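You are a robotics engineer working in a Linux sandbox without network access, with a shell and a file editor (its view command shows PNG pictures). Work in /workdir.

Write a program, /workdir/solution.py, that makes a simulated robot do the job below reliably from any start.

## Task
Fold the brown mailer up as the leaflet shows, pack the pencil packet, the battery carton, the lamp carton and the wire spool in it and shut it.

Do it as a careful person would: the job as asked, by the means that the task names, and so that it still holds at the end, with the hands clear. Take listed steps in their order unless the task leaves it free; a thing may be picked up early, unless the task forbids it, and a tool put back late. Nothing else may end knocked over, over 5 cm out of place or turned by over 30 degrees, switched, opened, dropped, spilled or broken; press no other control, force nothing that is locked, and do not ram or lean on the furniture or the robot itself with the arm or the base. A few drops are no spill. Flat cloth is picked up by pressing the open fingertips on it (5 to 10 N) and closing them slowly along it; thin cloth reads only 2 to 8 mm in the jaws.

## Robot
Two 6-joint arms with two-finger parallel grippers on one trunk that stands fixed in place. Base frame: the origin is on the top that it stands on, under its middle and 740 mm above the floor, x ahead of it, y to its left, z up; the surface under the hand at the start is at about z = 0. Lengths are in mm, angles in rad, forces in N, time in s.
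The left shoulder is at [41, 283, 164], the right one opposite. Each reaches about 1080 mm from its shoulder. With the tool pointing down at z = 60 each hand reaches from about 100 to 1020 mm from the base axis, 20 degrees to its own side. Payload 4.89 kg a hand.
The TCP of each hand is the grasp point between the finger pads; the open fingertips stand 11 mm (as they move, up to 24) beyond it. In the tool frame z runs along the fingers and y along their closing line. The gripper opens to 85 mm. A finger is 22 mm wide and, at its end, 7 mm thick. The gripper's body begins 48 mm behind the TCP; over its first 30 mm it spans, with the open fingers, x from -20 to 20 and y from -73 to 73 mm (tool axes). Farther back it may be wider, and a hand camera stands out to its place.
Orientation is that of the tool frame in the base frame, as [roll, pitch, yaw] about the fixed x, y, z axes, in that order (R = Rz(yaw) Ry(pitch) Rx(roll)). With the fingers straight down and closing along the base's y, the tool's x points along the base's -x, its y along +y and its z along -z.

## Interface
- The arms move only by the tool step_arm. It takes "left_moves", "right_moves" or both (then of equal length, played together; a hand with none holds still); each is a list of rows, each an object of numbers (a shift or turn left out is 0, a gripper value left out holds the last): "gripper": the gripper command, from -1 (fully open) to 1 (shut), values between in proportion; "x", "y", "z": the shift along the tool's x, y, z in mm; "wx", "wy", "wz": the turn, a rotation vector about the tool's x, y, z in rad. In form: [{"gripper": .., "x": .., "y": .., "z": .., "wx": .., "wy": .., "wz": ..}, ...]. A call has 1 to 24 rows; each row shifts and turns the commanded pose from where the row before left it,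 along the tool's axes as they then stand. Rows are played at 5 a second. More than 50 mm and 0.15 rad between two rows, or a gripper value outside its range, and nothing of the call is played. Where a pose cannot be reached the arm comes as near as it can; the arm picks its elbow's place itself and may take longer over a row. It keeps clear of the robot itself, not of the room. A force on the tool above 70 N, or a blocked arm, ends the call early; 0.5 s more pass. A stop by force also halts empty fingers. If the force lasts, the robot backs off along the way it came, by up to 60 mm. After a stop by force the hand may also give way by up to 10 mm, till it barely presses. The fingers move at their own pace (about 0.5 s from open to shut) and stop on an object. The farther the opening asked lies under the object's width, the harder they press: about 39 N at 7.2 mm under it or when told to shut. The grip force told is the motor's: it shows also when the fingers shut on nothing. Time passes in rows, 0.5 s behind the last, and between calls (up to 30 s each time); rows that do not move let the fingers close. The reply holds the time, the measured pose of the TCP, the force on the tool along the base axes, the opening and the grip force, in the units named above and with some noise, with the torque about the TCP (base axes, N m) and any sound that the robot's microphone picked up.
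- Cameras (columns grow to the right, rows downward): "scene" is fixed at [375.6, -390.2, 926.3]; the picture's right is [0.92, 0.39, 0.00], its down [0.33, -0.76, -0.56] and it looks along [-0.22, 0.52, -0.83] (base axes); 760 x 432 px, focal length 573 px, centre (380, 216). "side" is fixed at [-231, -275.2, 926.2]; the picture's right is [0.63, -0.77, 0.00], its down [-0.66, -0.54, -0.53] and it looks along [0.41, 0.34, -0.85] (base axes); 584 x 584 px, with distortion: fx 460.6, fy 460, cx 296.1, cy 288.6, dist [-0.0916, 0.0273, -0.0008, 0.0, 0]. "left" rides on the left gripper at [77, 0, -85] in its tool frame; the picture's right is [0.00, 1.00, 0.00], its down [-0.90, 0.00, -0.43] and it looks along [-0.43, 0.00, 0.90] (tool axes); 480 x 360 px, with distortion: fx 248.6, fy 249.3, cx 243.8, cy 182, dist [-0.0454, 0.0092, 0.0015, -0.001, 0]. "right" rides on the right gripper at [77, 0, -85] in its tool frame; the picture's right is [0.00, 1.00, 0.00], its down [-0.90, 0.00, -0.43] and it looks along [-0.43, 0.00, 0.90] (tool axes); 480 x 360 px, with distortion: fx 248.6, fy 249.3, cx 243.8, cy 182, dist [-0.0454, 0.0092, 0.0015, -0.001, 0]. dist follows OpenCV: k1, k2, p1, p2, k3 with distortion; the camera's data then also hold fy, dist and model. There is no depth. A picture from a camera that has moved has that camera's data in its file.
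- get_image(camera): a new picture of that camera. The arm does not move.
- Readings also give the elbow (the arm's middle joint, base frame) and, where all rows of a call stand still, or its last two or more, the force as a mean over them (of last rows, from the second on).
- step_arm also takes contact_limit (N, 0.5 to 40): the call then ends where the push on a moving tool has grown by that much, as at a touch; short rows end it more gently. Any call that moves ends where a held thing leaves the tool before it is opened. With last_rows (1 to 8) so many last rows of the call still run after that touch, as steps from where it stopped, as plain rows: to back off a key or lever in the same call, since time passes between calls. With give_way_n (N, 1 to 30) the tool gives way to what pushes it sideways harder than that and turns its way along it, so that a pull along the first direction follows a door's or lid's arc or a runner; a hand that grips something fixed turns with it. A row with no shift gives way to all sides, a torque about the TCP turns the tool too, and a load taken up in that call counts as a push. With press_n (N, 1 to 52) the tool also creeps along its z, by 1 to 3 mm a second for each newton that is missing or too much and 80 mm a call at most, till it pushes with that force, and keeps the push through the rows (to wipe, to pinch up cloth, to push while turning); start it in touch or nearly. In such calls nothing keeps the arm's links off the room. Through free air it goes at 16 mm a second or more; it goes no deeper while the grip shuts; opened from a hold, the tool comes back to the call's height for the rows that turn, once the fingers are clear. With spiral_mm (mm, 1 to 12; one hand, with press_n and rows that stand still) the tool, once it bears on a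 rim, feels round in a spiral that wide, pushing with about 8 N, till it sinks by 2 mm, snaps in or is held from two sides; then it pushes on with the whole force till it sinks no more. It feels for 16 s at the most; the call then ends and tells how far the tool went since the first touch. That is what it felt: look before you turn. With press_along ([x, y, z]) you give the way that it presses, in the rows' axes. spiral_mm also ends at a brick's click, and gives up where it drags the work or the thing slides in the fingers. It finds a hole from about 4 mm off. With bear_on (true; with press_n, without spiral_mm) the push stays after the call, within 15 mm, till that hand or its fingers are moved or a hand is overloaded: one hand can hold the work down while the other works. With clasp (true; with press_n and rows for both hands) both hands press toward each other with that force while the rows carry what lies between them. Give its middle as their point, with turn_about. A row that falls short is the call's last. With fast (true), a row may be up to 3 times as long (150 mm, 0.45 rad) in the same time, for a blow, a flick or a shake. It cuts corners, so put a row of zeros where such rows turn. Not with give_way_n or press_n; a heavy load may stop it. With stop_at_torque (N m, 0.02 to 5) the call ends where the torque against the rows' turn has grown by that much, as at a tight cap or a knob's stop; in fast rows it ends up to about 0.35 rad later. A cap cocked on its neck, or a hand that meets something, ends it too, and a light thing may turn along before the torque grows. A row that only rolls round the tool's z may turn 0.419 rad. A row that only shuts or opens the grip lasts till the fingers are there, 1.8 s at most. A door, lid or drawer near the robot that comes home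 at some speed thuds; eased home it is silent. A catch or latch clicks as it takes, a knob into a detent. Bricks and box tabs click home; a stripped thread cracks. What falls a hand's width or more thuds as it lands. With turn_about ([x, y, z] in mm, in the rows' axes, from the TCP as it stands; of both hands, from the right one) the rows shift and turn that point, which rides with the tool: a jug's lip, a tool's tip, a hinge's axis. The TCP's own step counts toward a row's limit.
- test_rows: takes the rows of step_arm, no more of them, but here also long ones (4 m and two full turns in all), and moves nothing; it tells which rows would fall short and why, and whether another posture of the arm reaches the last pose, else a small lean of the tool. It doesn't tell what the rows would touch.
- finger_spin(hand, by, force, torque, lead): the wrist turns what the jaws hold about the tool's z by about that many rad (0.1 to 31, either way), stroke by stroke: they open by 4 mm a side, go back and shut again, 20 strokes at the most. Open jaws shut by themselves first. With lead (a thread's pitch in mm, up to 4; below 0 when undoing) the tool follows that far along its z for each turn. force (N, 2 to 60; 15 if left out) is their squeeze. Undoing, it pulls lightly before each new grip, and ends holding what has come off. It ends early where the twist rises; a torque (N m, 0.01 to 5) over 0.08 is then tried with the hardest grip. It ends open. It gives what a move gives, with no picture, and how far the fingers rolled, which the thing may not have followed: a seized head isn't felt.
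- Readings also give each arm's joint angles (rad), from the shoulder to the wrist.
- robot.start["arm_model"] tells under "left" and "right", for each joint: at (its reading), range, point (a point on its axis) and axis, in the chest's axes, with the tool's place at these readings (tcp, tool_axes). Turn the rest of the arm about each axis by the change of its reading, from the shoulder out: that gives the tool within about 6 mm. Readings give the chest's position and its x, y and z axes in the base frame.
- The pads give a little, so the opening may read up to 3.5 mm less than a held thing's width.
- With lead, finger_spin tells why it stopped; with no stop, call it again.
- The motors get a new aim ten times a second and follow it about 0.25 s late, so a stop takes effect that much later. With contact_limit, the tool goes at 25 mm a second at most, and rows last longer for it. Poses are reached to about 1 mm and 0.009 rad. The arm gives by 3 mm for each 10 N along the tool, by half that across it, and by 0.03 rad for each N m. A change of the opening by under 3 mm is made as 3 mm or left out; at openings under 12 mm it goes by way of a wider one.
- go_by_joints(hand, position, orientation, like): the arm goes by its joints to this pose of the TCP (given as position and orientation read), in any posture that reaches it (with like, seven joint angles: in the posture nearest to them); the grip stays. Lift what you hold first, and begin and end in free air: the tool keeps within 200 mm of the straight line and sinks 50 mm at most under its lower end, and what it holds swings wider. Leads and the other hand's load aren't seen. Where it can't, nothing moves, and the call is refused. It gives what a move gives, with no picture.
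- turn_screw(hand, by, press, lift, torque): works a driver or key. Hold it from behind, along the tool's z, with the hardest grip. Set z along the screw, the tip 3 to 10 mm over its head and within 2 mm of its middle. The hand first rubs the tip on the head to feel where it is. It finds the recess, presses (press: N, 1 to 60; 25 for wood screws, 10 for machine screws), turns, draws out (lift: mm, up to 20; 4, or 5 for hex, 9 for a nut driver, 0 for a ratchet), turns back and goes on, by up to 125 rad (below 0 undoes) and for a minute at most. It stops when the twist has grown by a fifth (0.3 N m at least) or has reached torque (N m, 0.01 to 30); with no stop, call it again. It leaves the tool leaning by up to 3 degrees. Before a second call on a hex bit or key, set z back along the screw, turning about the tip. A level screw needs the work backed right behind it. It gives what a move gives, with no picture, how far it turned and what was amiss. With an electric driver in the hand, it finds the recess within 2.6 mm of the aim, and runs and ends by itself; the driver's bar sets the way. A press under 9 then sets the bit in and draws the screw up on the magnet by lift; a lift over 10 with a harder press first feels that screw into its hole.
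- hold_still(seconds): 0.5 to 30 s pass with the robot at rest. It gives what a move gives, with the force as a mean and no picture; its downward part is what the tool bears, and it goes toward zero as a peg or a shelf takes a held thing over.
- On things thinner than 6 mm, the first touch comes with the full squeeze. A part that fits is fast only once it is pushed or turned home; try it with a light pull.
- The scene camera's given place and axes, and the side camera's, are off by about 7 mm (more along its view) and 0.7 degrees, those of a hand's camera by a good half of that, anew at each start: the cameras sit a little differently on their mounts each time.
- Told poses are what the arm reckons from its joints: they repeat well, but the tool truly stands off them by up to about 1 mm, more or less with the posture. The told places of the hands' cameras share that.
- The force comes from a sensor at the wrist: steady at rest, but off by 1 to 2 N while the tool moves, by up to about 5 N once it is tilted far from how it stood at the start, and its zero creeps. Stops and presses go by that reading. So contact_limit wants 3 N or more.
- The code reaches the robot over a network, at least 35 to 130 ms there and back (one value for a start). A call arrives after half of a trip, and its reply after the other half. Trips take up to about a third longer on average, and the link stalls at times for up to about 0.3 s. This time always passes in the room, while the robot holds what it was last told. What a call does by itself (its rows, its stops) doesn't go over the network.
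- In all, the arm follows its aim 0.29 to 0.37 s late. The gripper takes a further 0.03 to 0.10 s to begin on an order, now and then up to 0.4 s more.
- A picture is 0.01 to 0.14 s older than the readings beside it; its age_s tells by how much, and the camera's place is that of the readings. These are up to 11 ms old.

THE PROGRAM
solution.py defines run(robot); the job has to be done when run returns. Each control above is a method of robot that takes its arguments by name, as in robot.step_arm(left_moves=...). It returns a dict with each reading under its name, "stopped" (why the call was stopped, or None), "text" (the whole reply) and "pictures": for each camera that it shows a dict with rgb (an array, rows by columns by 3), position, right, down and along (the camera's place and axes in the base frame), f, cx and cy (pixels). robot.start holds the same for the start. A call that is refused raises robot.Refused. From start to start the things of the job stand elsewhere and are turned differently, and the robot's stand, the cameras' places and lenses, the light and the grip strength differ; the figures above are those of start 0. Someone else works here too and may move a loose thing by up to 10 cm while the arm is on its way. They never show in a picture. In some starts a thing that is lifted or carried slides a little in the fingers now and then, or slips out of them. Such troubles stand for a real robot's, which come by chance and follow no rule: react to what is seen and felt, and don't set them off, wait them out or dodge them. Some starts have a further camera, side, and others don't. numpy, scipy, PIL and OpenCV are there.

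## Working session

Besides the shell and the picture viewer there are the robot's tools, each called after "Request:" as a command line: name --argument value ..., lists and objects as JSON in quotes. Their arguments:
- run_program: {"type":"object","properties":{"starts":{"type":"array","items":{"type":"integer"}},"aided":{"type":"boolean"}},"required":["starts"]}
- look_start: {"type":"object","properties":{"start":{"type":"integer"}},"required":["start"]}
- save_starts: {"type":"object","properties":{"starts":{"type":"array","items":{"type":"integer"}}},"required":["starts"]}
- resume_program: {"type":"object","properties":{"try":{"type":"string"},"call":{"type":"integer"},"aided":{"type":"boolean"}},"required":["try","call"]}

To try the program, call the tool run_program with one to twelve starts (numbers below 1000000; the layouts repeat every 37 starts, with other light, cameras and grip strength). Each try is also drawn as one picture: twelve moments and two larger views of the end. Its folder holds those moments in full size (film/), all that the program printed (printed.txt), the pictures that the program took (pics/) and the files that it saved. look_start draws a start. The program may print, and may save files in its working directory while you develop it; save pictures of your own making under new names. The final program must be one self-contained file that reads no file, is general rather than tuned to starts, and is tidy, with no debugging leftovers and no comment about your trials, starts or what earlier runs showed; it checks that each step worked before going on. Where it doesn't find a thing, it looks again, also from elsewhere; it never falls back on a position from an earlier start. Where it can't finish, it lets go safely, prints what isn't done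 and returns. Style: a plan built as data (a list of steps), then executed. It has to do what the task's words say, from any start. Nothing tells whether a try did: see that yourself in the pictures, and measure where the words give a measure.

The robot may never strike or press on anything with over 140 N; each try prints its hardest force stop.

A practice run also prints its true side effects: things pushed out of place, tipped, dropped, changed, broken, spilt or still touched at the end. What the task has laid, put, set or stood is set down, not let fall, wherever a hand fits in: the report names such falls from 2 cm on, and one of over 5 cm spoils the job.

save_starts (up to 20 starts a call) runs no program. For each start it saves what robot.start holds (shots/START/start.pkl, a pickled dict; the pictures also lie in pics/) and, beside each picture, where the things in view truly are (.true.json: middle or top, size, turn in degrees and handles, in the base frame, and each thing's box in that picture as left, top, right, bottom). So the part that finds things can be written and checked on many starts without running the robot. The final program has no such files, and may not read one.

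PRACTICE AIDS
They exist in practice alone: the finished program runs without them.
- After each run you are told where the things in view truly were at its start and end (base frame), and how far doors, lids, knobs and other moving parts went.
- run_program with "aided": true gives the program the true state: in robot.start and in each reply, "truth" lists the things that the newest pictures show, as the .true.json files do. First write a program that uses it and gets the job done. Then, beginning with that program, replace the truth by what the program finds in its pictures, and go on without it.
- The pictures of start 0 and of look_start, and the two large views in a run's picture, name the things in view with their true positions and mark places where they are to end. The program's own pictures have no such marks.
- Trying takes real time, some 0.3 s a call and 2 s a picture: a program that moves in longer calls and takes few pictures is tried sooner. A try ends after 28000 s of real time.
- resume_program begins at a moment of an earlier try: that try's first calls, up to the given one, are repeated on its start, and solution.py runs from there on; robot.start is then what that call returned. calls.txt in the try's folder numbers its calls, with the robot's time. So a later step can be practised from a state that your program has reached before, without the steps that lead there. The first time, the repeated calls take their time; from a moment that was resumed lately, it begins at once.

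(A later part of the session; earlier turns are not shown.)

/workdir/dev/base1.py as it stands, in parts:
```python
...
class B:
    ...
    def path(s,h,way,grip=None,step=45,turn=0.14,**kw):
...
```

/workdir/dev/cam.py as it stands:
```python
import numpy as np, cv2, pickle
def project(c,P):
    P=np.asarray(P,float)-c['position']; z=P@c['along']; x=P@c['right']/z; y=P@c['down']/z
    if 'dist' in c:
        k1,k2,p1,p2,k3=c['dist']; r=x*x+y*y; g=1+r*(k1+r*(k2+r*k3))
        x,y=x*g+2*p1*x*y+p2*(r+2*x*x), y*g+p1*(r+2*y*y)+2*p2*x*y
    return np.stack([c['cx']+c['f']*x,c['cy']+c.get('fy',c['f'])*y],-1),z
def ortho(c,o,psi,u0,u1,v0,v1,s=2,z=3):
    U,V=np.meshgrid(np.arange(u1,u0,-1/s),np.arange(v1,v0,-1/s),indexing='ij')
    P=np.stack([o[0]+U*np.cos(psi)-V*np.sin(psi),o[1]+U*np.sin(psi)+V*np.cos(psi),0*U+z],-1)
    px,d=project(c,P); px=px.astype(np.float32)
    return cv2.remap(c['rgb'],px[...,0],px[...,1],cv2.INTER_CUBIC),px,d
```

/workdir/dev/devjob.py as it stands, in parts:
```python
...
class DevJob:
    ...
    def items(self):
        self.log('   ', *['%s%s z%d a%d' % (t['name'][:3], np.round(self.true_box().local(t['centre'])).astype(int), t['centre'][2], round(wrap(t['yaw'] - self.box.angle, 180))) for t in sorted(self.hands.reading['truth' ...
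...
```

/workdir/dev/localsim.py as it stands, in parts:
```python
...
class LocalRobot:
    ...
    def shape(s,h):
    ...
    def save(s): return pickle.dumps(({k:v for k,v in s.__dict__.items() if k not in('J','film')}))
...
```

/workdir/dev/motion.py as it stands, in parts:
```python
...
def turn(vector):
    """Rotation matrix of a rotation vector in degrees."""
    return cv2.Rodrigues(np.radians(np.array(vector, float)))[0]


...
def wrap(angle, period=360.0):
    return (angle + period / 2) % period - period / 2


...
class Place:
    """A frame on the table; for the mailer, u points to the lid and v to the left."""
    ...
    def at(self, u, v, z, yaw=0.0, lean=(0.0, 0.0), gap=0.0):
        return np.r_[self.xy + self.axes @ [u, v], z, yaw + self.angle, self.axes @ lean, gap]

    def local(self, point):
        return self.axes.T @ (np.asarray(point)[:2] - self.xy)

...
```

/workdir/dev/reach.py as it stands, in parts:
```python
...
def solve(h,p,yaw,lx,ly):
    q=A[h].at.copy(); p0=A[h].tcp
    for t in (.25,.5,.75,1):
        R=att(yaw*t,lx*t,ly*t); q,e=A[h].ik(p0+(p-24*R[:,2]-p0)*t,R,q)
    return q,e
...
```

View /workdir/tmp/a.png

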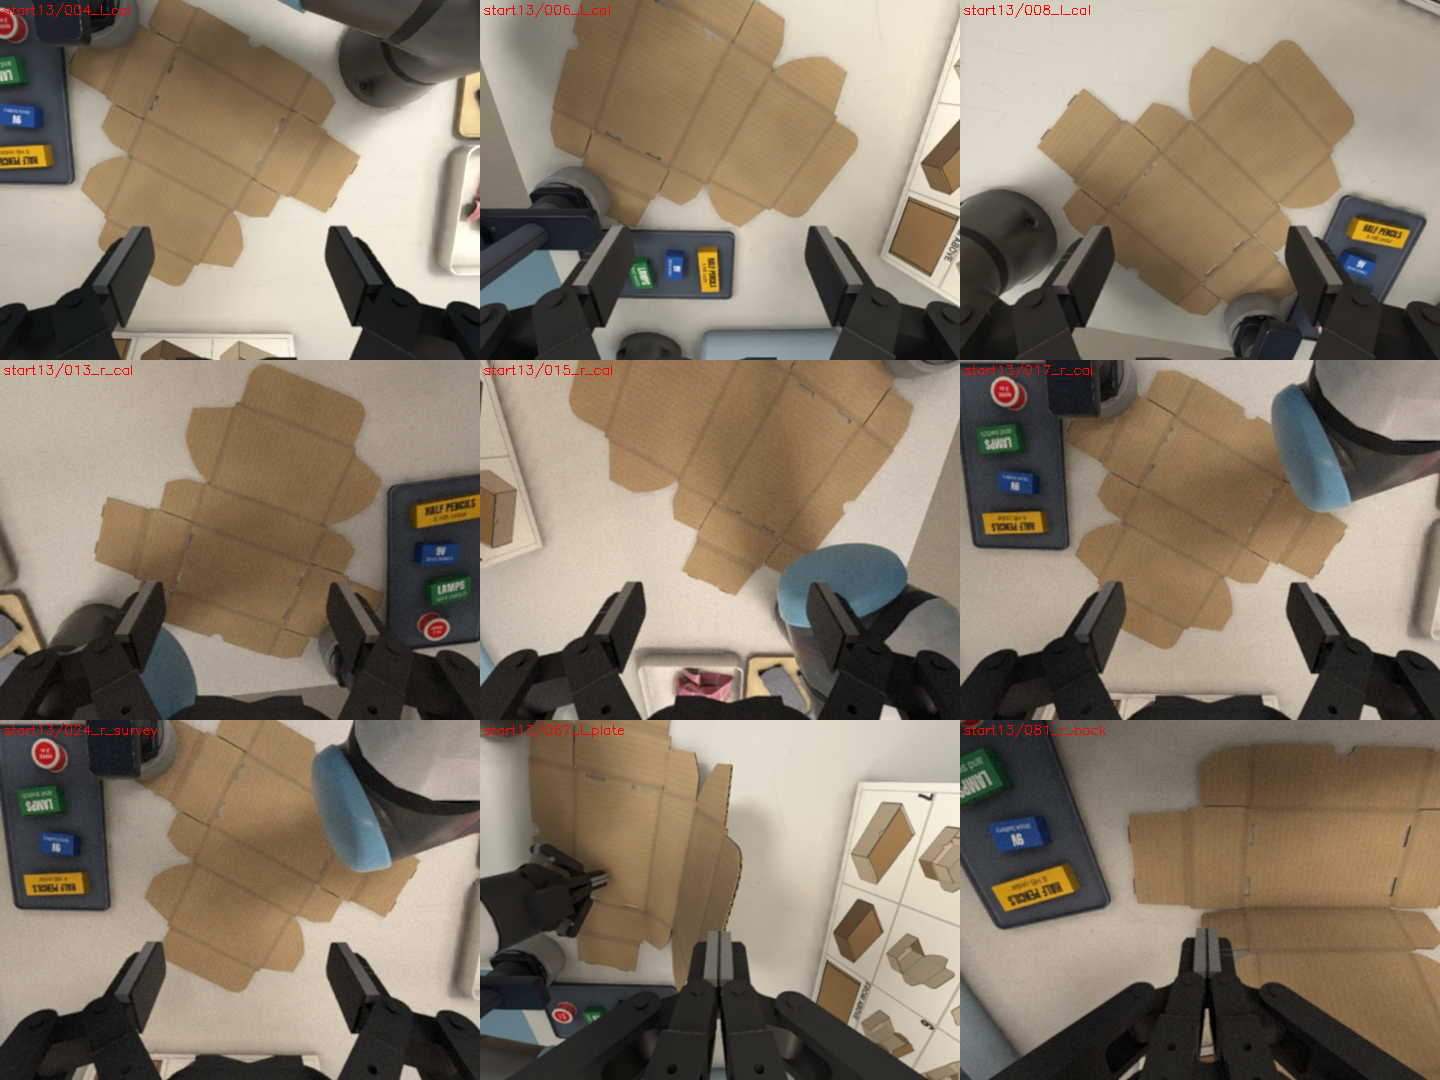

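```bash
cd /workdir/dev; cat > sight.py <<'E'


# ---------------------------------------------------------------- the mailer's shape

def both_sides(half):
    return half + [(u, -v) for u, v in half[::-1]]


# Each panel's parent and outline (u, v) in the flat blank; the outline begins and ends on the panel's crease.
PANELS = {'base': (None, both_sides([(-59, 98.2), (59.3, 98.2)])),
          'front wall': ('base', both_sides([(-59, 94.5), (-119.5, 94.5)])),
          'back wall': ('base', both_sides([(59.3, 95), (122.4, 95)])),
          'lid': ('back wall', both_sides([(122.4, 87), (237, 87)])),
          'tuck flap': ('lid', both_sides([(237, 80), (270, 80), (284, 74), (291, 58)]))}
for _hand, _side in SIDE.items():
    for _name, _parent, _outline in (
            ('front ear', 'front wall', [(-62, 94.5), (-62, 146), (-64, 148), (-103, 148), (-116, 124), (-117.5, 94.5)]),
            ('back ear', 'back wall', [(63, 95), (63, 146), (65, 148.5), (105, 148.5), (118.5, 125), (120, 95)]),
            ('lid wing', 'lid', [(125.5, 87), (128, 98), (141, 115), (158, 129), (175, 139.5), (211, 139.5), (230, 87)]),
            ('outer wall', 'base', [(-60, 98.2), (-60, 161), (60, 161), (60, 98.2)]),
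            ('wall top', f'{_hand} outer wall', [(-56, 161), (-56, 168.5), (56, 168.5), (56, 161)]),
            ('inner wall', f'{_hand} wall top', [(-56, 168.5), (-54, 228.5), (54, 228.5), (56, 168.5)])):
        PANELS[f'{_hand} {_name}'] = (_parent, [(u, _side * v) for u, v in _outline])
CARD = 3.0


class Solid:
    """Flat faces joined in a tree: a shape whose outline can be fitted to a picture."""


def panel_frames(place, folds):
    """For each panel, the matrix and shift that take a point (u, v, z) of the flat blank to its place."""
    frames = {}
    for name, (parent, outline) in PANELS.items():
        if parent is None:
            frames[name] = turn([0, 0, place.angle]), np.r_[place.xy, CARD / 2]
            continue
        hinge, axis = CREASES[name]
        fold = turn(axis * folds.get(name, 0.0))
        matrix, shift = frames[parent]
        frames[name] = matrix @ fold, shift + matrix @ (hinge - fold @ hinge)
    return frames


def crease(outline):
    first, last = np.array(outline[0]), np.array(outline[-1])
    along = (last - first) / np.linalg.norm(last - first)
    out = np.mean(outline, axis=0) - first
    return np.r_[first, 0], np.r_[along, 0] * np.sign(along[0] * out[1] - along[1] * out[0])


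CREASES = {name: crease(outline) for name, (parent, outline) in PANELS.items() if parent}
E
cat > vlib.py <<'E'
import pickle, glob, sys, os, time
exec(open('/workdir/dev/motion.py').read())
SIDE = {'left': 1, 'right': -1}
exec(open('/workdir/dev/sight.py').read())
np.set_printoptions(suppress=True, linewidth=200, precision=2)
def load(f):
    r = pickle.load(open(f, 'rb')); hand, pic = list(r['pictures'].items())[0]
    T = {t['name']: t for t in r.get('truth', [])}; m = T.get('brown mailer')
    r.update(hand=hand, pic=pic, T=T, box=Place(*m['centre'][:2], wrap(m['yaw'] + 90)) if m else None, folds={n[13:]: t['now'] for n, t in T.items() if 'now' in t and 'mailer' in n})
    return r
E
python3 - <<'E'
exec(open('/workdir/dev/vlib.py').read())
from cam import *
# colour statistics of card and table per run and hand
for d in sorted(set(os.path.dirname(f) for f in glob.glob('/workdir/runs/*/*_cal.pkl'))):
    if d.split('/')[-1][:3] in ('063',): continue
    out=[]
    for h in 'lr':
        fs=sorted(glob.glob(d+f'/*_{h}_cal.pkl')); r=load(fs[0]); c=r['pic']; b=r['box']
        P=[np.r_[b.at(u,v,3)[:3]] for u in range(-50,230,10) for v in range(-70,70,10)]
        px=project(c,P)[0].round().astype(int); ok=(px>=0).all(1)&(px<(480,360)).all(1); card=np.median(c['rgb'][px[ok,1],px[ok,0]],0)
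        im=c['rgb'].reshape(-1,3).astype(float); s=im.min(1); tab=np.median(im[s>np.percentile(s,75)],0)
        out.append('%s card %s table %s ratio %s'%(h,card.astype(int),tab.astype(int),card/tab))
    print(d[-11:],*out)
E
```

```text
/061_start0 l card [161 127  89] table [218 203 185] ratio [0.74 0.63 0.48] r card [136 111  79] table [226 220 203] ratio [0.6  0.5  0.39]
/061_start1 l card [145 112  78] table [220 202 185] ratio [0.66 0.55 0.42] r card [137 108  78] table [191 176 162] ratio [0.72 0.61 0.48]
061_start19 l card [158 125  85] table [220 204 184] ratio [0.72 0.61 0.46] r card [139 114  81] table [210 205 191] ratio [0.66 0.56 0.42]
/061_start4 l card [137 105  70] table [232 213 188] ratio [0.59 0.49 0.37] r card [158 128  92] table [230 220 205] ratio [0.69 0.58 0.45]
/079_start0 l card [140 110  76] table [189 176 160] ratio [0.74 0.62 0.47] r card [133 108  76] table [220 214 197] ratio [0.6  0.5  0.39]
/079_start1 l card [140 108  76] table [214 197 180] ratio [0.66 0.55 0.42] r card [145 114  83] table [202 186 171] ratio [0.72 0.62 0.49]
/079_start3 l card [136 107  74] table [198 186 169] ratio [0.69 0.58 0.44] r card [122  94  64] table [187 174 158] ratio [0.65 0.54 0.41]
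/079_start9 l card [162 129  90] table [226 211 194] ratio [0.72 0.61 0.46] r card [186 143  99] table [254 253 229] ratio [0.73 0.57 0.43]
/081_start0 l card [140 110  77] table [189 176 160] ratio [0.74 0.62 0.48] r card [133 108  76] table [220 214 197] ratio [0.6  0.5  0.39]
081_start12 l card [156 121  82] table [231 215 193] ratio [0.68 0.56 0.42] r card [153 121  86] table [205 191 177] ratio [0.75 0.63 0.49]
081_start15 l card [131 103  71] table [214 203 184] ratio [0.61 0.51 0.39] r card [153 126  93] table [220 214 201] ratio [0.7  0.59 0.46]
/081_start3 l card [136 107  74] table [198 186 169] ratio [0.69 0.58 0.44] r card [123  94  63] table [187 174 158] ratio [0.66 0.54 0.4 ]
/081_start8 l card [153 125  88] table [215 206 188] ratio [0.71 0.61 0.47] r card [128 102  71] table [194 183 168] ratio [0.66 0.56 0.42]
084_start13 l card [157 129  91] table [232 224 207] ratio [0.68 0.58 0.44] r card [123  96  66] table [189 178 162] ratio [0.65 0.54 0.41]
084_start15 l card [132 103  71] table [214 203 184] ratio [0.62 0.51 0.39] r card [153 126  93] table [220 214 201] ratio [0.7  0.59 0.46]
/084_start3 l card [136 107  74] table [198 186 169] ratio [0.69 0.58 0.44] r card [122  94  63] table [187 174 158] ratio [0.65 0.54 0.4 ]
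/084_start6 l card [135 108  77] table [199 191 182] ratio [0.68 0.57 0.42] r card [178 144 102] table [254 248 233] ratio [0.7  0.58 0.44]
```

```bash
cd /workdir/dev; cat > sight.py <<'E'


# ---------------------------------------------------------------- the mailer's shape

def both_sides(half):
    return half + [(u, -v) for u, v in half[::-1]]


def crease_of(outline):
    """A point on a panel's crease, and the axis about which the panel rises."""
    first, last = np.array(outline[0]), np.array(outline[-1])
    along = (last - first) / np.linalg.norm(last - first)
    out = np.mean(outline, axis=0) - first
    return np.r_[first, 0], np.r_[along, 0] * np.sign(along[0] * out[1] - along[1] * out[0])


def prism(outline, height):
    return np.array([(u, v, z) for z in (-height / 2, height / 2) for u, v in outline], float)


# Each panel's parent and outline (u, v) in the flat blank; the outline begins and ends on the panel's crease.
MIDDLE_PANELS = [('base', None, [(-59, 98.2), (59.3, 98.2)]),
                 ('front wall', 'base', [(-59, 94.5), (-119.5, 94.5)]),
                 ('back wall', 'base', [(59.3, 95), (122.4, 95)]),
                 ('lid', 'back wall', [(122.4, 87), (237, 87)]),
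                 ('tuck flap', 'lid', [(237, 80), (270, 80), (284, 74), (291, 58)])]
SIDE_PANELS = [('front ear', 'front wall', [(-62, 94.5), (-62, 146), (-64, 148), (-103, 148), (-116, 124), (-117.5, 94.5)]),
               ('back ear', 'back wall', [(63, 95), (63, 146), (65, 148.5), (105, 148.5), (118.5, 125), (120, 95)]),
               ('lid wing', 'lid', [(125.5, 87), (128, 98), (141, 115), (158, 129), (175, 139.5), (211, 139.5), (230, 87)]),
               ('outer wall', 'base', [(-60, 98.2), (-60, 161), (60, 161), (60, 98.2)]),
               ('wall top', '{} outer wall', [(-56, 161), (-56, 168.5), (56, 168.5), (56, 161)]),
               ('inner wall', '{} wall top', [(-56, 168.5), (-54, 228.5), (54, 228.5), (56, 168.5)])]
PANELS = {name: (parent, both_sides(half)) for name, parent, half in MIDDLE_PANELS}
PANELS.update({f'{hand} {name}': (parent.format(hand), [(u, SIDE[hand] * v) for u, v in outline])
               for hand in HANDS for name, parent, outline in SIDE_PANELS})
CREASES = {name: crease_of(outline) for name, (_, outline) in PANELS.items()}
SLABS = {name: prism(outline, 3.0) for name, (_, outline) in PANELS.items()}


def panel_frames(place, folds):
    """For each panel, the matrix and the shift that take it from the flat blank to where it is."""
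    frames = {'base': (turn([0, 0, place.angle]), np.r_[place.xy, 1.5])}
    for name, (parent, _) in PANELS.items():
        if parent:
            hinge, axis = CREASES[name]
            matrix, shift = frames[parent]
            fold = turn(axis * folds.get(name, 0.0))
            frames[name] = matrix @ fold, shift + matrix @ (hinge - fold @ hinge)
    return frames


def mailer_solids(place, folds):
    return [SLABS[name] @ matrix.T + shift for name, (matrix, shift) in panel_frames(place, folds).items()]


# ---------------------------------------------------------------- pictures

def sample(image, points):
    flat = points.reshape(-1, points.shape[-2], 2).astype(np.float32)
    return cv2.remap(image, flat, None, cv2.INTER_LINEAR).reshape(points.shape[:-1] + image.shape[2:])


class View:
    """A picture of a hand's camera, with the distortion and the colour cast taken out."""

    def __init__(self, picture, white=None, mount=np.zeros(6)):
        self.focal = np.array([picture['f'], picture.get('fy', picture['f'])])
        self.centre = np.array([picture['cx'], picture['cy']])
        self.position = np.array(picture['position'])
        self.axes = np.array([picture[name] for name in ('right', 'down', 'along')])
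        self.mount = mount
        lens = np.vstack([np.c_[np.diag(self.focal), self.centre], [0, 0, 1]])
        rgb = cv2.undistort(picture['rgb'], lens, np.array(picture.get('dist', np.zeros(5)), float)).astype(np.float32)
        if white is None:
            palest = rgb.min(axis=2)
            white = np.median(rgb[palest >= np.percentile(palest, 75)], axis=0)
        self.white = white
        self.rgb = cv2.GaussianBlur(rgb, (0, 0), 0.6) / white

    def project(self, points, mount=None):
        mount = self.mount if mount is None else mount
        seen = (points - self.position) @ (turn(mount[3:]) @ self.axes).T + mount[:3]
        return self.centre + self.focal * seen[..., :2] / np.maximum(seen[..., 2:], 10)

    def meet(self, pixel, z):
        """Where the ray of a pixel meets a level."""
        axes = turn(self.mount[3:]) @ self.axes
        eye, ray = self.position - self.mount[:3] @ axes, np.r_[(pixel - self.centre) / self.focal, 1] @ axes
        return eye + ray * (z - eye[2]) / ray[2]

    def card(self):
        """1 where the picture shows card, -1 where it shows the table, 0 where something else."""
        red, green, blue = np.moveaxis(self.rgb, 2, 0)
        warmth = (red - blue) / (red + blue + 0.02)
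        return np.clip((warmth - 0.1) / 0.07, -1, 1) * ((red > 0.22) & (warmth > -0.1) & (warmth < 0.45))


def silhouette(solids, spacing=4.0):
    """Points along the common outline of convex solids, given by their corners in a picture.

    Gives their weights over all the corners, and their outward normals."""
    corners = np.vstack(solids)
    weights, normals, hulls, first = [], [], [], 0
    for solid in solids:
        ring = first + cv2.convexHull(solid.astype(np.float32), returnPoints=False).ravel()
        first += len(solid)
        sides = corners[np.roll(ring, -1)] - corners[ring]
        lengths = np.linalg.norm(sides, axis=1)
        outward = sides[:, ::-1] * (1, -1) / (lengths[:, None] + 1e-9)
        hulls.append((outward, np.sum(outward * corners[ring], axis=1)))
        for a, b, length, normal in zip(ring, np.roll(ring, -1), lengths, outward):
            count = min(int(length / spacing), 80)
            rows = np.zeros((count, len(corners)))
            rows[:, b] = (np.arange(count) + 0.5) / max(count, 1)
            rows[:, a] = 1 - rows[:, b]
            weights.append(rows)
            normals.append(np.tile(normal, (count, 1)))
    weights, normals = np.vstack(weights), np.vstack(normals)
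    probes = np.stack([weights @ corners + out * normals for out in (1.5, 4)])
    free = np.all([((probes @ outward.T - limits).max(axis=2) > 0).all(axis=0) for outward, limits in hulls], axis=0)
    return weights[free], normals[free]


def find_edges(kind, points, normals, reach):
    """How far out along each normal the picture steps from 1 to -1 (nan if nowhere), and if the spot is in view."""
    steps = np.arange(-reach - 3, reach + 3.1, 0.5)
    profile = sample(kind, points[:, None] + steps[:, None] * normals[:, None])
    rise = cv2.filter2D(profile, -1, np.r_[np.ones(6), 0, -np.ones(6)][None] / 6)[:, 6:-6]
    best = np.argmax(rise - 0.15 * np.abs(steps[6:-6]) / reach, axis=1)
    rows = np.arange(len(points))
    offsets = steps[6 + best] + sum(profile[rows, 6 + best + near] for near in range(-3, 4)) / 4
    middle = len(steps) // 2
    return np.where(rise[rows, best] > 1.3, offsets, np.nan), (profile[:, middle - 5] != 0) & (profile[:, middle + 5] != 0)


class Fit:
    """Adjusts values till the solids that draw(values) gives for each picture fill the areas marked in it."""

    def __init__(self, draw, kinds, start, spread, reaches=(10, 6, 4, 3, 2), spacing=4.0):
        start, spread = np.array(start, float), np.array(spread, float)
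        self.values = start.copy()
        for reach in reaches:
            drawn = draw(self.values)
            nudged = [draw(self.values + 0.01 * change) for change in np.eye(len(start))]
            offsets, in_view, slopes = [], [], []
            for index, (kind, solids) in enumerate(zip(kinds, drawn)):
                weights, normals = silhouette(solids, spacing)
                corners = np.vstack(solids)
                found = find_edges(kind, weights @ corners, normals, reach)
                offsets.append(found[0])
                in_view.append(found[1])
                slopes.append([np.sum(weights @ (np.vstack(moved[index]) - corners) * normals, axis=1) / 0.01 for moved in nudged])
            offsets, in_view = np.concatenate(offsets), np.concatenate(in_view)
            seen = np.isfinite(offsets)
            offsets, slopes, step = offsets[seen], np.hstack(slopes)[:, seen], np.zeros(len(start))
            for _ in range(8):
                trust = 0.5 / (1 + ((offsets - step @ slopes) / (0.3 * reach)) ** 2)
                stiffness = slopes * trust @ slopes.T + np.diag(spread ** -2)
                step = np.linalg.solve(stiffness, slopes * trust @ offsets + (start - self.values) / spread ** 2)
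            self.values += step
        self.doubt = np.sqrt(np.diag(np.linalg.inv(stiffness)))
        self.support = int(np.sum(np.abs(offsets - step @ slopes) < 1.5))
        self.share = self.support / max(np.sum(in_view | seen), 1)
        self.rms = np.sqrt(np.median((offsets - step @ slopes) ** 2)) if len(offsets) else 9


def search(view, kind, solids, middle, shifts, turns):
    """The shift and turn about a middle with which solids best cover the marked area of a picture."""
    tops = [solid[len(solid) // 2:] for solid in solids]
    spots = np.vstack([np.random.default_rng(0).dirichlet(np.ones(len(top)) * 0.5, 2 + int(np.ptp(top, axis=0).sum() / 6)) @ top for top in tops])
    weights, normals = silhouette([view.project(solid) for solid in solids], 8)
E
cat >> vlib.py <<'E'
def overlay(view, solids, kind=None, scale=2, text=''):
    im = cv2.resize(np.clip(view.rgb * 220, 0, 255).astype(np.uint8)[:, :, ::-1], None, fx=scale, fy=scale, interpolation=cv2.INTER_CUBIC)
    w, n = silhouette(solids); p = w @ np.vstack(solids)
    off, vis = find_edges(view.card() if kind is None else kind, p, n, 3)
    for q, o, v in zip(p, off, vis):
        if np.abs(q).max() < 2000: cv2.circle(im, tuple(np.round(((q + .5) * scale - .5) * 16).astype(int)), 16 if scale > 1 else 8, (0, 200, 0) if abs(o) < 1 else (0, 0, 255) if v else (255, 0, 0), -1, cv2.LINE_AA, 4)
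    cv2.putText(im, text, (3, 14), 0, .45, (0, 0, 255)); return im
def show(ims, cols):
    ims = list(ims)
    while len(ims) % cols: ims.append(ims[0] * 0)
    cv2.imwrite('/workdir/tmp/a.png', np.vstack([np.hstack(ims[i:i + cols]) for i in range(0, len(ims), cols)]))
def calib(d, h, box=None):
    R = [load(f) for f in sorted(glob.glob(f'{d}/*_{h}_cal.pkl'))]; V = [View(R[0]['pic'])]; V += [View(r['pic'], V[0].white) for r in R[1:]]
    b = box or R[0]['box']
    def draw(x):
        S = mailer_solids(Place(*x[:3]), {}); return [[v.project(s, x[3:]) for s in S] for v in V]
    f = Fit(draw, [v.card() for v in V], [*b.xy, b.angle, 0, 0, 0, 0, 0, 0], [30, 30, 10, 4, 4, 4, .5, .5, .5])
    for v in V: v.mount = f.values[3:]
    return f, V, b
RUNS = [d for d in sorted(set(os.path.dirname(f) for f in glob.glob('/workdir/runs/*/*_cal.pkl'))) if d.split('/')[-1][:3] != '063']
E
cat > v1.py <<'E'
exec(open('/workdir/dev/vlib.py').read())
acc=0;wt=0
for d in RUNS:
    out=[]
    for h in 'lr':
        t=time.time(); f,V,b=calib(d,h); p=Place(*f.values[:3])
        out.append('%s err%s m%s n%d sh%.2f rms%.2f'%(h,f.values[:3]-[*b.xy,b.angle],f.values[3:].round(1),f.support,f.share,f.rms))
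        U,W=np.meshgrid(np.arange(300,-130,-1/3),np.arange(240,-240,-1/3),indexing='ij')
        P=np.dstack([np.dstack([U,W])@p.axes.T+p.xy,0*U+3])
        for v in V:
            im=sample(v.rgb,v.project(P)); k=(im[...,0]>.3)&(im[...,0]>im[...,2]*.9); acc=acc+im*k[...,None]; wt=wt+k
    print(d[-11:],*out)
print(time.time()-t, f.doubt)
im=acc/np.maximum(wt,1)[...,None]; np.save('/workdir/tmp/mosaic.npy',im)
E
python3 v1.py
```

```text
/061_start0 l err[-0.06 -1.26  0.42] m[-1.9  1.2 -4.9  0.1 -0.1 -0.1] n514 sh0.82 rms0.49 r err[-1.91 -0.61 -0.02] m[ 1.6  3.7 -4.6  0.  -0.6  0.1] n484 sh0.83 rms0.52
/061_start1 l err[ 0.35 -2.65  0.72] m[2.2 1.3 3.4 0.1 0.2 0.4] n467 sh0.78 rms0.48 r err[-0.32 -0.6   0.53] m[ 1.7  1.3  3.2 -0.3  0.1  0. ] n465 sh0.78 rms0.44
061_start19 l err[-0.16 -2.3  -0.24] m[-0.4  0.4  3.2  0.4 -0.   0.1] n516 sh0.79 rms0.49 r err[ 0.83 -1.5   0.01] m[-1.1 -2.8 -6.2  0.5 -0.7  0.3] n495 sh0.81 rms0.47
/061_start4 l err[ 0.16  0.93 -0.25] m[-2.1 -1.7 -3.7 -0.2  0.3  0.3] n418 sh0.79 rms0.50 r err[ 1.45  2.07 -0.33] m[-1.4  0.3 -5.8  0.4 -0.4 -0.2] n334 sh0.74 rms0.52
/079_start0 l err[-0.05 -1.34  0.5 ] m[-2.1  1.7 -4.8  0.1 -0.  -0. ] n515 sh0.81 rms0.50 r err[-1.75 -0.51 -0.04] m[ 1.5  3.6 -4.6  0.  -0.6  0. ] n486 sh0.84 rms0.54
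/079_start1 l err[ 0.17 -2.83  0.77] m[2.2 1.3 3.4 0.1 0.2 0.5] n465 sh0.77 rms0.48 r err[-0.14 -0.4   0.39] m[ 1.8  1.   3.1 -0.3  0.1 -0.1] n467 sh0.78 rms0.46
/079_start3 l err[-1.21 -2.14  0.61] m[-1.5  2.1 -4.4  0.3  0.4  0.4] n490 sh0.76 rms0.39 r err[-0.7   0.15  0.08] m[  0.8   2.6 -15.9   0.   -0.4  -0.5] n501 sh0.75 rms0.55
/079_start9 l err[ 0.37  0.17 -0.43] m[-1.   0.9 -2.8 -0.1 -0.2  0.1] n505 sh0.78 rms0.51 r err[-0.31 -0.38 -0.67] m[ 1.   0.5 -2.5  0.2  0.1  0.2] n133 sh0.21 rms0.21
/081_start0 l err[-0.05 -1.34  0.49] m[-2.1  1.5 -4.9  0.1 -0.1 -0. ] n519 sh0.82 rms0.50 r err[-2.1  -0.75  0.02] m[ 1.2  3.1 -4.6 -0.  -0.6  0.1] n488 sh0.84 rms0.52
081_start12 l err[ 0.38 -0.57  0.38] m[-4.2  4.8 -4.   0.3 -0.1  0.4] n483 sh0.77 rms0.49 r err[ 0.28 -1.31  0.31] m[-0.8 -1.6 -5.6  0.2 -0.3  0. ] n465 sh0.76 rms0.48
081_start15 l err[ 1.05 -0.54 -0.32] m[-6.5  1.  -8.8  0.  -0.1 -0.1] n387 sh0.70 rms0.43 r err[ 0.12 -1.65 -0.36] m[ 1.4 -1.1  4.3  0.4 -0.4 -0.2] n395 sh0.78 rms0.39
/081_start3 l err[-1.34 -2.39  0.68] m[-1.1  2.2 -4.4  0.3  0.4  0.4] n478 sh0.74 rms0.43 r err[-0.75  0.36  0.05] m[  0.4   2.4 -16.1   0.   -0.4  -0.5] n503 sh0.76 rms0.53
/081_start8 l err[ 0.74 -0.36  0.14] m[-5.4 -0.6 -1.5  0.5  0.3  0.3] n560 sh0.84 rms0.47 r err[ 1.3  -1.21 -0.26] m[ 3.4  1.4 -7.9  0.5 -0.3 -0.1] n596 sh0.85 rms0.58
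084_start13 l err[0.79 1.52 0.1 ] m[-5.3  0.1 -0.7 -0.3  0.3 -0.1] n574 sh0.84 rms0.38 r err[ 1.29 -0.39 -0.11] m[ 1.   1.7  8.7  0.4 -0.1 -0.1] n517 sh0.82 rms0.39
084_start15 l err[ 1.27 -0.61 -0.44] m[-6.6  1.3 -8.6  0.1 -0.1 -0.2] n385 sh0.70 rms0.43 r err[ 0.25 -1.93 -0.31] m[ 1.6 -1.   4.3  0.4 -0.4 -0.2] n395 sh0.77 rms0.39
/084_start3 l err[-1.34 -2.39  0.68] m[-1.1  2.2 -4.4  0.3  0.4  0.4] n478 sh0.74 rms0.43 r err[-0.76  0.35  0.04] m[  0.5   2.3 -16.    0.   -0.4  -0.5] n500 sh0.75 rms0.54
/084_start6 l err[-0.42 -3.49  0.99] m[-1.2 -4.4 -0.4  0.6  0.7  0.8] n447 sh0.77 rms0.47 r err[0.12 0.63 0.1 ] m[-0.2 -0.5 -4.1  0.8 -0.4  0.1] n417 sh0.73 rms0.50
0.9131815433502197 [0.21 0.46 0.17 1.25 0.92 0.35 0.12 0.17 0.16]
```

```bash
cd /workdir/dev; cat > v2.py <<'E'
exec(open('/workdir/dev/vlib.py').read())
im=np.load('/workdir/tmp/mosaic.npy'); im=np.clip(im*230,0,255).astype(np.uint8)[:,:,::-1].copy()
for n,(_,o) in PANELS.items():
    p=np.array([((240-v)*3,(300-u)*3) for u,v in o]); cv2.polylines(im,[np.round(p*16).astype(np.int32)],True,(255,0,0),1,cv2.LINE_AA,4)
cv2.imwrite('/workdir/tmp/a.png',im)
E
python3 v2.py
```

```text
(no output)
```

View /workdir/tmp/a.png

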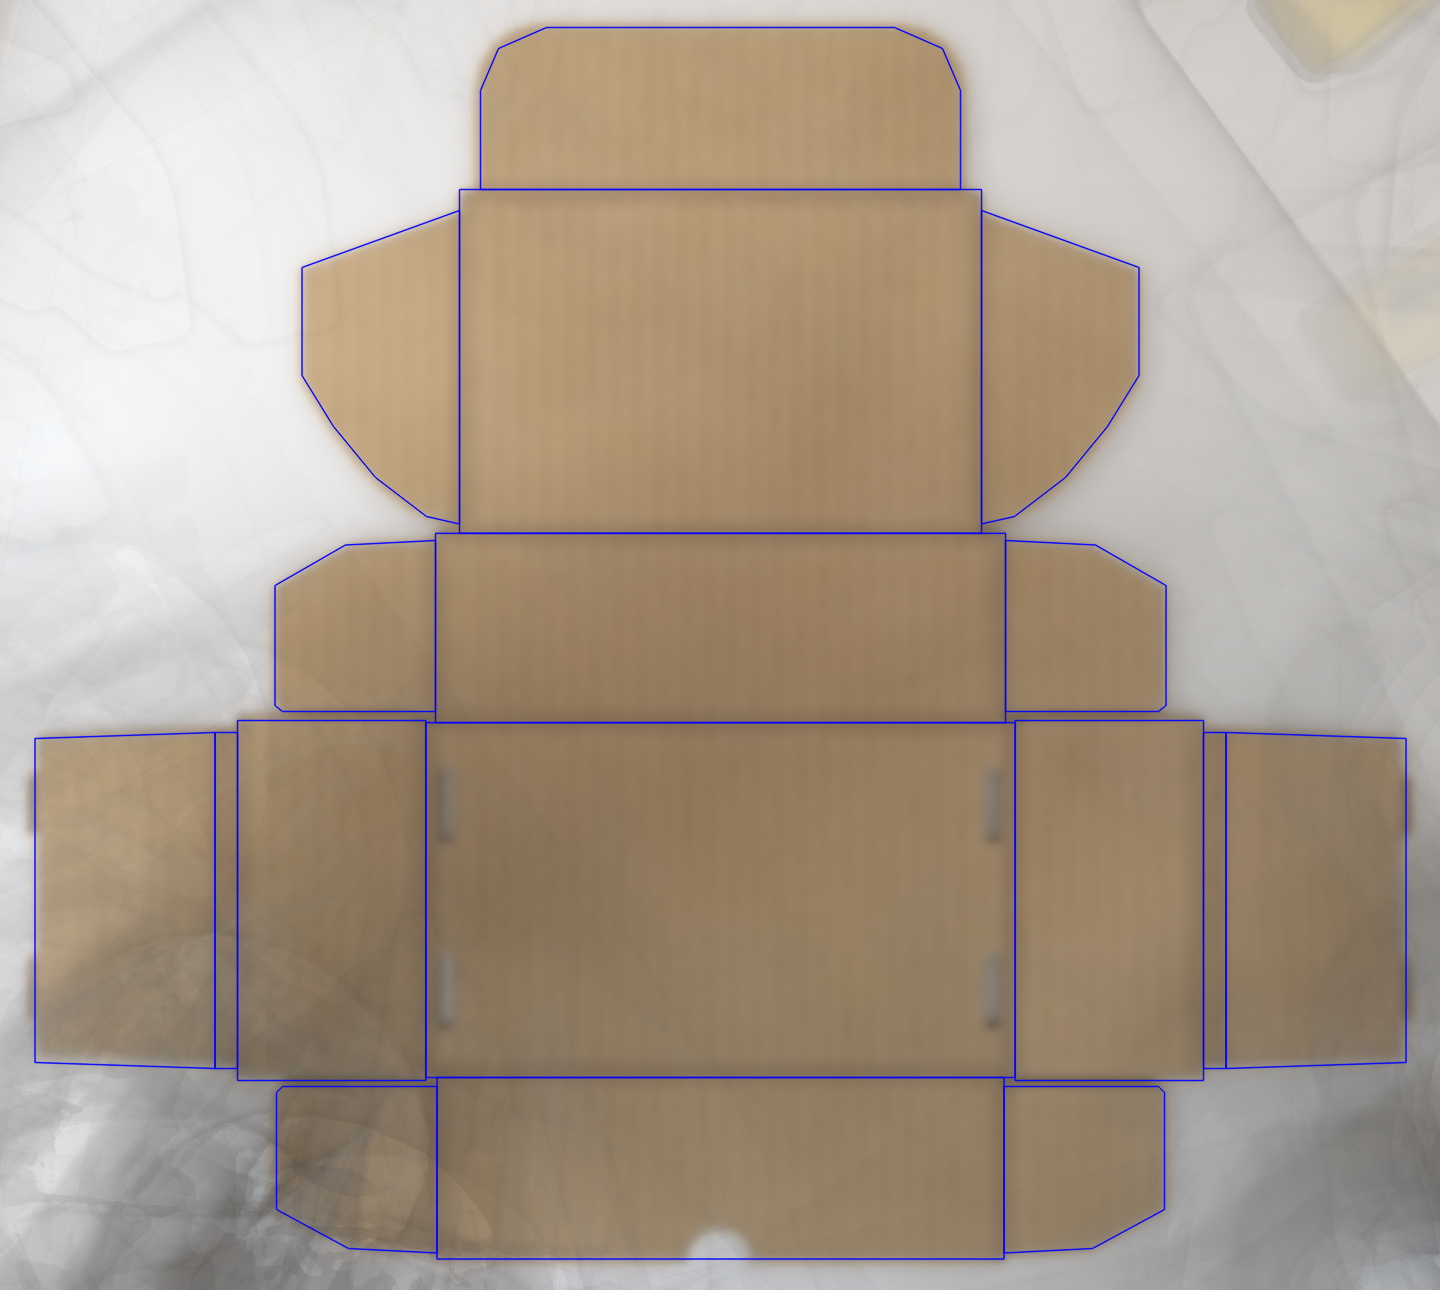

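```bash
cd /workdir/dev; cat > v2.py <<'E'
exec(open('/workdir/dev/vlib.py').read())
r=load('/workdir/runs/084_start13/081_r_back.pkl'); a=r['pic']['rgb'][60:200,140:300]
r=load('/workdir/runs/084_start13/008_l_cal.pkl'); b=r['pic']['rgb'][30:170,200:360]
r=load('/workdir/runs/079_start9/013_r_cal.pkl' if os.path.exists('/workdir/runs/079_start9/013_r_cal.pkl') else sorted(glob.glob('/workdir/runs/079_start9/*r_cal.pkl'))[0]); c=r['pic']['rgb']
v=View(r['pic']); k=cv2.cvtColor((v.card()*127+127).astype(np.uint8),cv2.COLOR_GRAY2BGR)
top=np.hstack([cv2.resize(x[:,:,::-1],(480,420),interpolation=cv2.INTER_NEAREST) for x in (a,b)])
cv2.imwrite('/workdir/tmp/a.png',np.vstack([top,np.hstack([c[:,:,::-1],k])]))
im=np.load('/workdir/tmp/mosaic.npy').astype(np.float32)
def prof(p,q,n):
    t=np.arange(-6,6.1,1.); P=np.linspace(p,q,20)[:,None]+t[:,None]*np.array(n); s=sample(im,np.dstack([(240-P[...,1])*3,(300-P[...,0])*3])).mean(0); print(p,q); print(s[:,0],s[:,2],(s[:,0]-s[:,2])/(s[:,0]+s[:,2]),sep='\n')
prof((291,-40),(291,40),(1,0)); prof((180,139.5),(205,139.5),(0,1))
E
python3 v2.py
```

```text
(291, -40) (291, 40)
[0.79 0.79 0.8  0.79 0.79 0.8  0.82 0.86 0.9  0.92 0.93 0.94 0.95]
[0.52 0.52 0.53 0.53 0.54 0.57 0.63 0.71 0.79 0.85 0.88 0.9  0.92]
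[0.21 0.2  0.2  0.2  0.19 0.17 0.13 0.1  0.06 0.04 0.03 0.02 0.02]
(180, 139.5) (205, 139.5)
[0.88 0.88 0.88 0.88 0.89 0.9  0.93 0.97 1.01 1.02 1.03 1.03 1.04]
[0.59 0.59 0.6  0.62 0.65 0.7  0.78 0.87 0.94 0.99 1.01 1.03 1.04]
[0.19 0.19 0.19 0.18 0.16 0.13 0.09 0.06 0.03 0.02 0.01 0.   0.  ]
```

View /workdir/tmp/a.png

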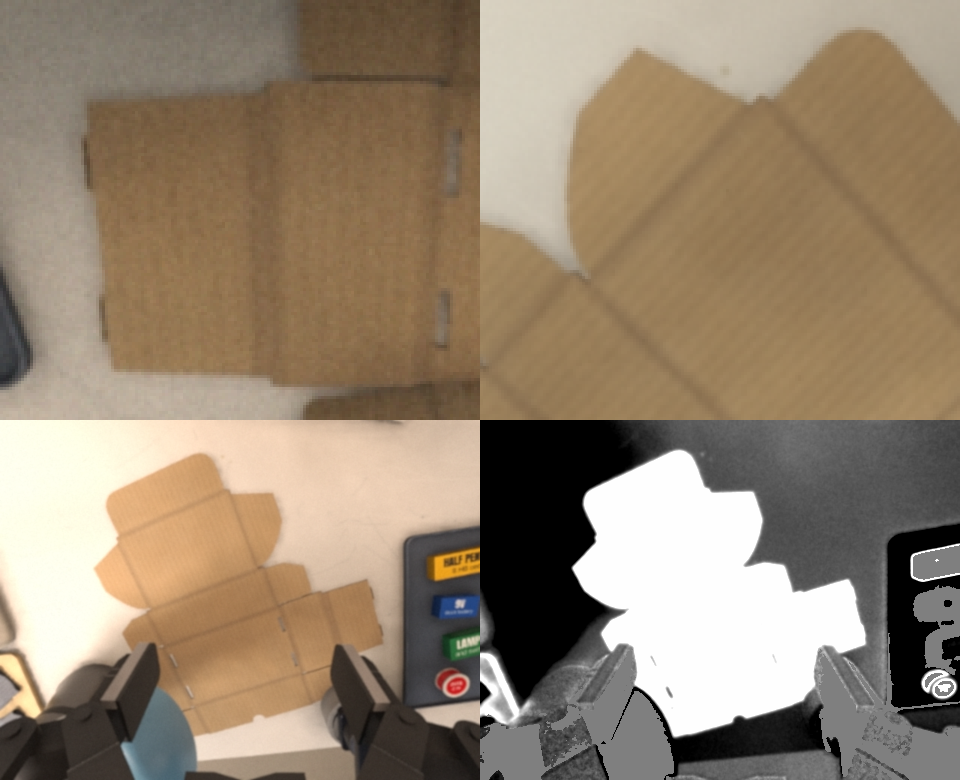

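```bash
cd /workdir/dev; python3 - <<'E'
s=open('sight.py').read()
s=s.replace('''        if white is None:
            palest = rgb.min(axis=2)
            white = np.median(rgb[palest >= np.percentile(palest, 75)], axis=0)
        self.white = white
''','''        if white is None:
            white = np.median(rgb[(rgb[..., 0] > 70) & (np.abs(warmth(rgb) - 0.3) < 0.09)], axis=0) / CARD_COLOUR
        self.white = white
''')
s=s.replace('''        red, green, blue = np.moveaxis(self.rgb, 2, 0)
        warmth = (red - blue) / (red + blue + 0.02)
        return np.clip((warmth - 0.1) / 0.07, -1, 1) * ((red > 0.22) & (warmth > -0.1) & (warmth < 0.45))
''','''        kind = warmth(self.rgb) / 0.11 - 1
        return np.clip(kind, -1.5, 1.5) * ((self.rgb[..., 0] > 0.22) & (kind > -2) & (kind < 3))
''')
s=s.replace('''class View:''','''def warmth(rgb):
    return (rgb[..., 0] - rgb[..., 2]) / (rgb[..., 0] + rgb[..., 2] + 1e-3)


class View:''')
s=s.replace('''def sample(''','''CARD_COLOUR = np.float32([0.68, 0.57, 0.435])      # as a share of the table's white


def sample(''')
s=s.replace('''    offsets = steps[6 + best] + sum(profile[rows, 6 + best + near] for near in range(-3, 4)) / 4
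''','''    near = profile[rows[:, None], best[:, None] + np.arange(13)]
    inside, outside = near[:, :3].mean(axis=1), near[:, -3:].mean(axis=1)
    offsets = steps[6 + best] + (near[:, 3:-3].mean(axis=1) - (inside + outside) / 2) / np.maximum(inside - outside, 0.5) * 3.5
''')
s=s.replace("rise[rows, best] > 1.3,","(rise[rows, best] > 1.0) & (inside > 0.4) & (outside < -0.4),")
open('sight.py','w').write(s)
E
cat >> vlib.py <<'E'
def calib2(d, ms=(4, 4, 7, .3, .3, .3), noise=0):
    R = [load(f) for f in sorted(glob.glob(f'{d}/*_cal.pkl'))]; W = {}; V = []
    for r in R:
        V.append(View(r['pic'], W.get(r['hand']))); W[r['hand']] = V[-1].white
    b = R[0]['box']; idx = [3 + 6 * HANDS.index(r['hand']) for r in R]
    def draw(x):
        S = mailer_solids(Place(*x[:3]), {}); return [[v.project(s + (x[15 + 3 * k:18 + 3 * k] if noise else 0), x[i:i + 6]) for s in S] for k, (v, i) in enumerate(zip(V, idx))]
    f = Fit(draw, [v.card() for v in V], [*b.xy, b.angle] + [0] * (12 + 18 * bool(noise)), [30, 30, 10, *ms, *ms] + [noise] * 18 * bool(noise))
    for v, i in zip(V, idx): v.mount = f.values[i:i + 6]
    return f, V, b, {h: (W[h], f.values[3 + 6 * i:9 + 6 * i]) for i, h in enumerate(HANDS)}
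E
cat > v1.py <<'E'
exec(open('/workdir/dev/vlib.py').read())
names=list(PANELS); stat={}
D=list({d.split('start')[-1]:d for d in RUNS}.values())
for d in D:
    f,V,b,_=calib2(d); p=Place(*f.values[:3])
    print(d[-11:],'err%s m%s n%d sh%.2f rms%.2f'%(f.values[:3]-[*b.xy,b.angle],f.values[3:].round(1),f.support,f.share,f.rms))
    S=mailer_solids(p,{}); C=np.vstack(S)
    for v in V:
        s2=[v.project(s) for s in S]; w,n=silhouette(s2); px=w@np.vstack(s2); off,_=find_edges(v.card(),px,n,4)
        for ww,q,nn,o in zip(w,px,n,off):
            if np.isfinite(o):
                ij=np.nonzero(ww)[0]; ends=sorted(tuple(np.abs(p.local(C[i])*(1,1)).round(1)*(np.sign(p.local(C[i])[0]),1)) for i in ij); z=(ww@C)[2]
                stat.setdefault(tuple(ends),[]).append((*np.abs(p.local(v.meet(q,z))),np.sign(o)*np.linalg.norm(v.meet(q+o*nn,z)-v.meet(q,z))))
for k,a in sorted(stat.items()):
    a=np.array(a)
    if len(a)>25:
        t=a[:,int(np.ptp(a[:,1])>np.ptp(a[:,0]))]; qs=np.quantile(t,[0,.33,.67,1])
        print(np.ravel(k),len(a),'%.1f'%np.median(a[:,2]),np.array([np.median(a[(t>=lo)&(t<=hi),2]) for lo,hi in zip(qs,qs[1:])]).round(1))
E
time python3 v1.py
```

```text
/081_start0 err[-0.78 -1.32  0.37] m[-1.9  1.2 -5.2  0.1 -0.  -0.   0.3  3.  -4.5 -0.1 -0.4  0.4] n954 sh0.79 rms0.57
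/079_start1 err[ 0.15 -1.54  0.56] m[ 3.8  1.1  3.5  0.1  0.1  0.2  3.1  2.6  2.6 -0.2 -0.1 -0. ] n839 sh0.70 rms0.31
061_start19 err[-0.11 -1.51 -0.21] m[-0.1  0.3  3.7  0.4 -0.1  0.  -4.2 -4.5 -6.1  0.3 -0.3  0.2] n987 sh0.78 rms0.41
/061_start4 err[ 0.49  1.84 -0.36] m[-2.2 -0.6 -3.2 -0.   0.3  0.2 -3.6 -1.2 -5.3  0.1 -0.1 -0.2] n726 sh0.73 rms0.46
/084_start3 err[-1.07 -0.87  0.37] m[  0.5   1.6  -4.1   0.2   0.2   0.2  -0.3   1.7 -16.3  -0.1  -0.3  -0.2] n1001 sh0.76 rms0.40
/079_start9 err[-0.08 -0.14 -0.51] m[-2.1  0.6 -2.7 -0.2 -0.   0.1  3.6  0.2 -0.2  0.3 -0.1  0.2] n892 sh0.71 rms0.31
081_start12 err[-0.04 -0.45  0.27] m[-4.5  3.9 -4.3  0.3 -0.   0.3 -1.6 -2.1 -6.1  0.1 -0.2 -0. ] n911 sh0.74 rms0.42
084_start15 err[ 0.25 -1.06 -0.31] m[-6.5  1.6 -9.1  0.2 -0.1 -0.1  0.2 -2.2  4.3  0.2 -0.2  0. ] n739 sh0.68 rms0.24
/081_start8 err[ 1.13 -0.85 -0.05] m[-5.9 -1.4 -2.3  0.4  0.4  0.2  2.8  0.2 -8.4  0.4 -0.2  0.1] n1147 sh0.83 rms0.55
084_start13 err[0.94 0.42 0.1 ] m[-6.6 -0.2 -0.8 -0.2  0.4 -0.   0.6  0.   8.7  0.2 -0.   0.2] n1070 sh0.82 rms0.29
/084_start6 err[-0.43 -0.94  0.49] m[ 1.5 -5.8  0.8  0.4  0.4  0.3 -2.  -2.8 -3.9  0.5 -0.3  0.5] n855 sh0.75 rms0.43
[-119.5   94.5 -119.5   94.5] 1056 0.0 [-0.1  0.   0.1]
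[-117.5   94.5 -116.   124. ] 234 0.0 [ 0.1  0.1 -0. ]
[-116.  124. -103.  148.] 166 -0.2 [-0.2 -0.2 -0.2]
[-103.  148.  -64.  148.] 307 0.2 [0.1 0.2 0.2]
[-60.   98.2 -60.  161. ] 120 -1.3 [-1.4 -1.2 -1.4]
[-56.  161.  -56.  168.5] 52 -1.7 [-1.8 -1.7 -1.5]
[-56.  168.5 -54.  228.5] 425 -2.0 [-1.7 -1.9 -2.2]
[-54.  228.5  54.  228.5] 891 -0.3 [-1.2  1.  -0.3]
[ 54.  228.5  56.  168.5] 687 -0.1 [ 0.  -0.1 -0.4]
[ 56.  161.   56.  168.5] 77 0.3 [0.3 0.6 0.2]
[ 60.   98.2  60.  161. ] 137 0.6 [0.7 0.7 0.2]
[ 65.  148.5 105.  148.5] 581 -0.1 [-0.2 -0.  -0.1]
[105.  148.5 118.5 125. ] 429 -0.9 [-0.9 -0.8 -0.8]
[118.5 125.  120.   95. ] 469 -0.3 [-0.2 -0.3 -0.7]
[122.4  87.  237.   87. ] 123 -0.3 [-0.1 -0.7 -0.2]
[128.  98. 141. 115.] 337 0.9 [0.4 1.1 0.9]
[141. 115. 158. 129.] 369 1.0 [0.9 1.1 0.8]
[158.  129.  175.  139.5] 340 0.7 [0.8 0.8 0.7]
[175.  139.5 211.  139.5] 647 -0.1 [-0.1 -0.1 -0.1]
[211.  139.5 230.   87. ] 1064 -0.7 [-0.7 -0.6 -0.6]
[237.  80. 270.  80.] 602 1.2 [1.1 1.1 1.2]
[237.  87. 237.  87.] 60 -0.5 [-0.7 -0.4 -0.5]
[270.  80. 284.  74.] 266 2.2 [1.9 2.4 2.3]
[284.  74. 291.  58.] 292 2.3 [1.9 2.7 2.4]
[291.  58. 291.  58.] 1181 0.8 [0.7 0.8 0.8]
real	0m5.308s
user	0m5.287s
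sys	0m0.132s
```

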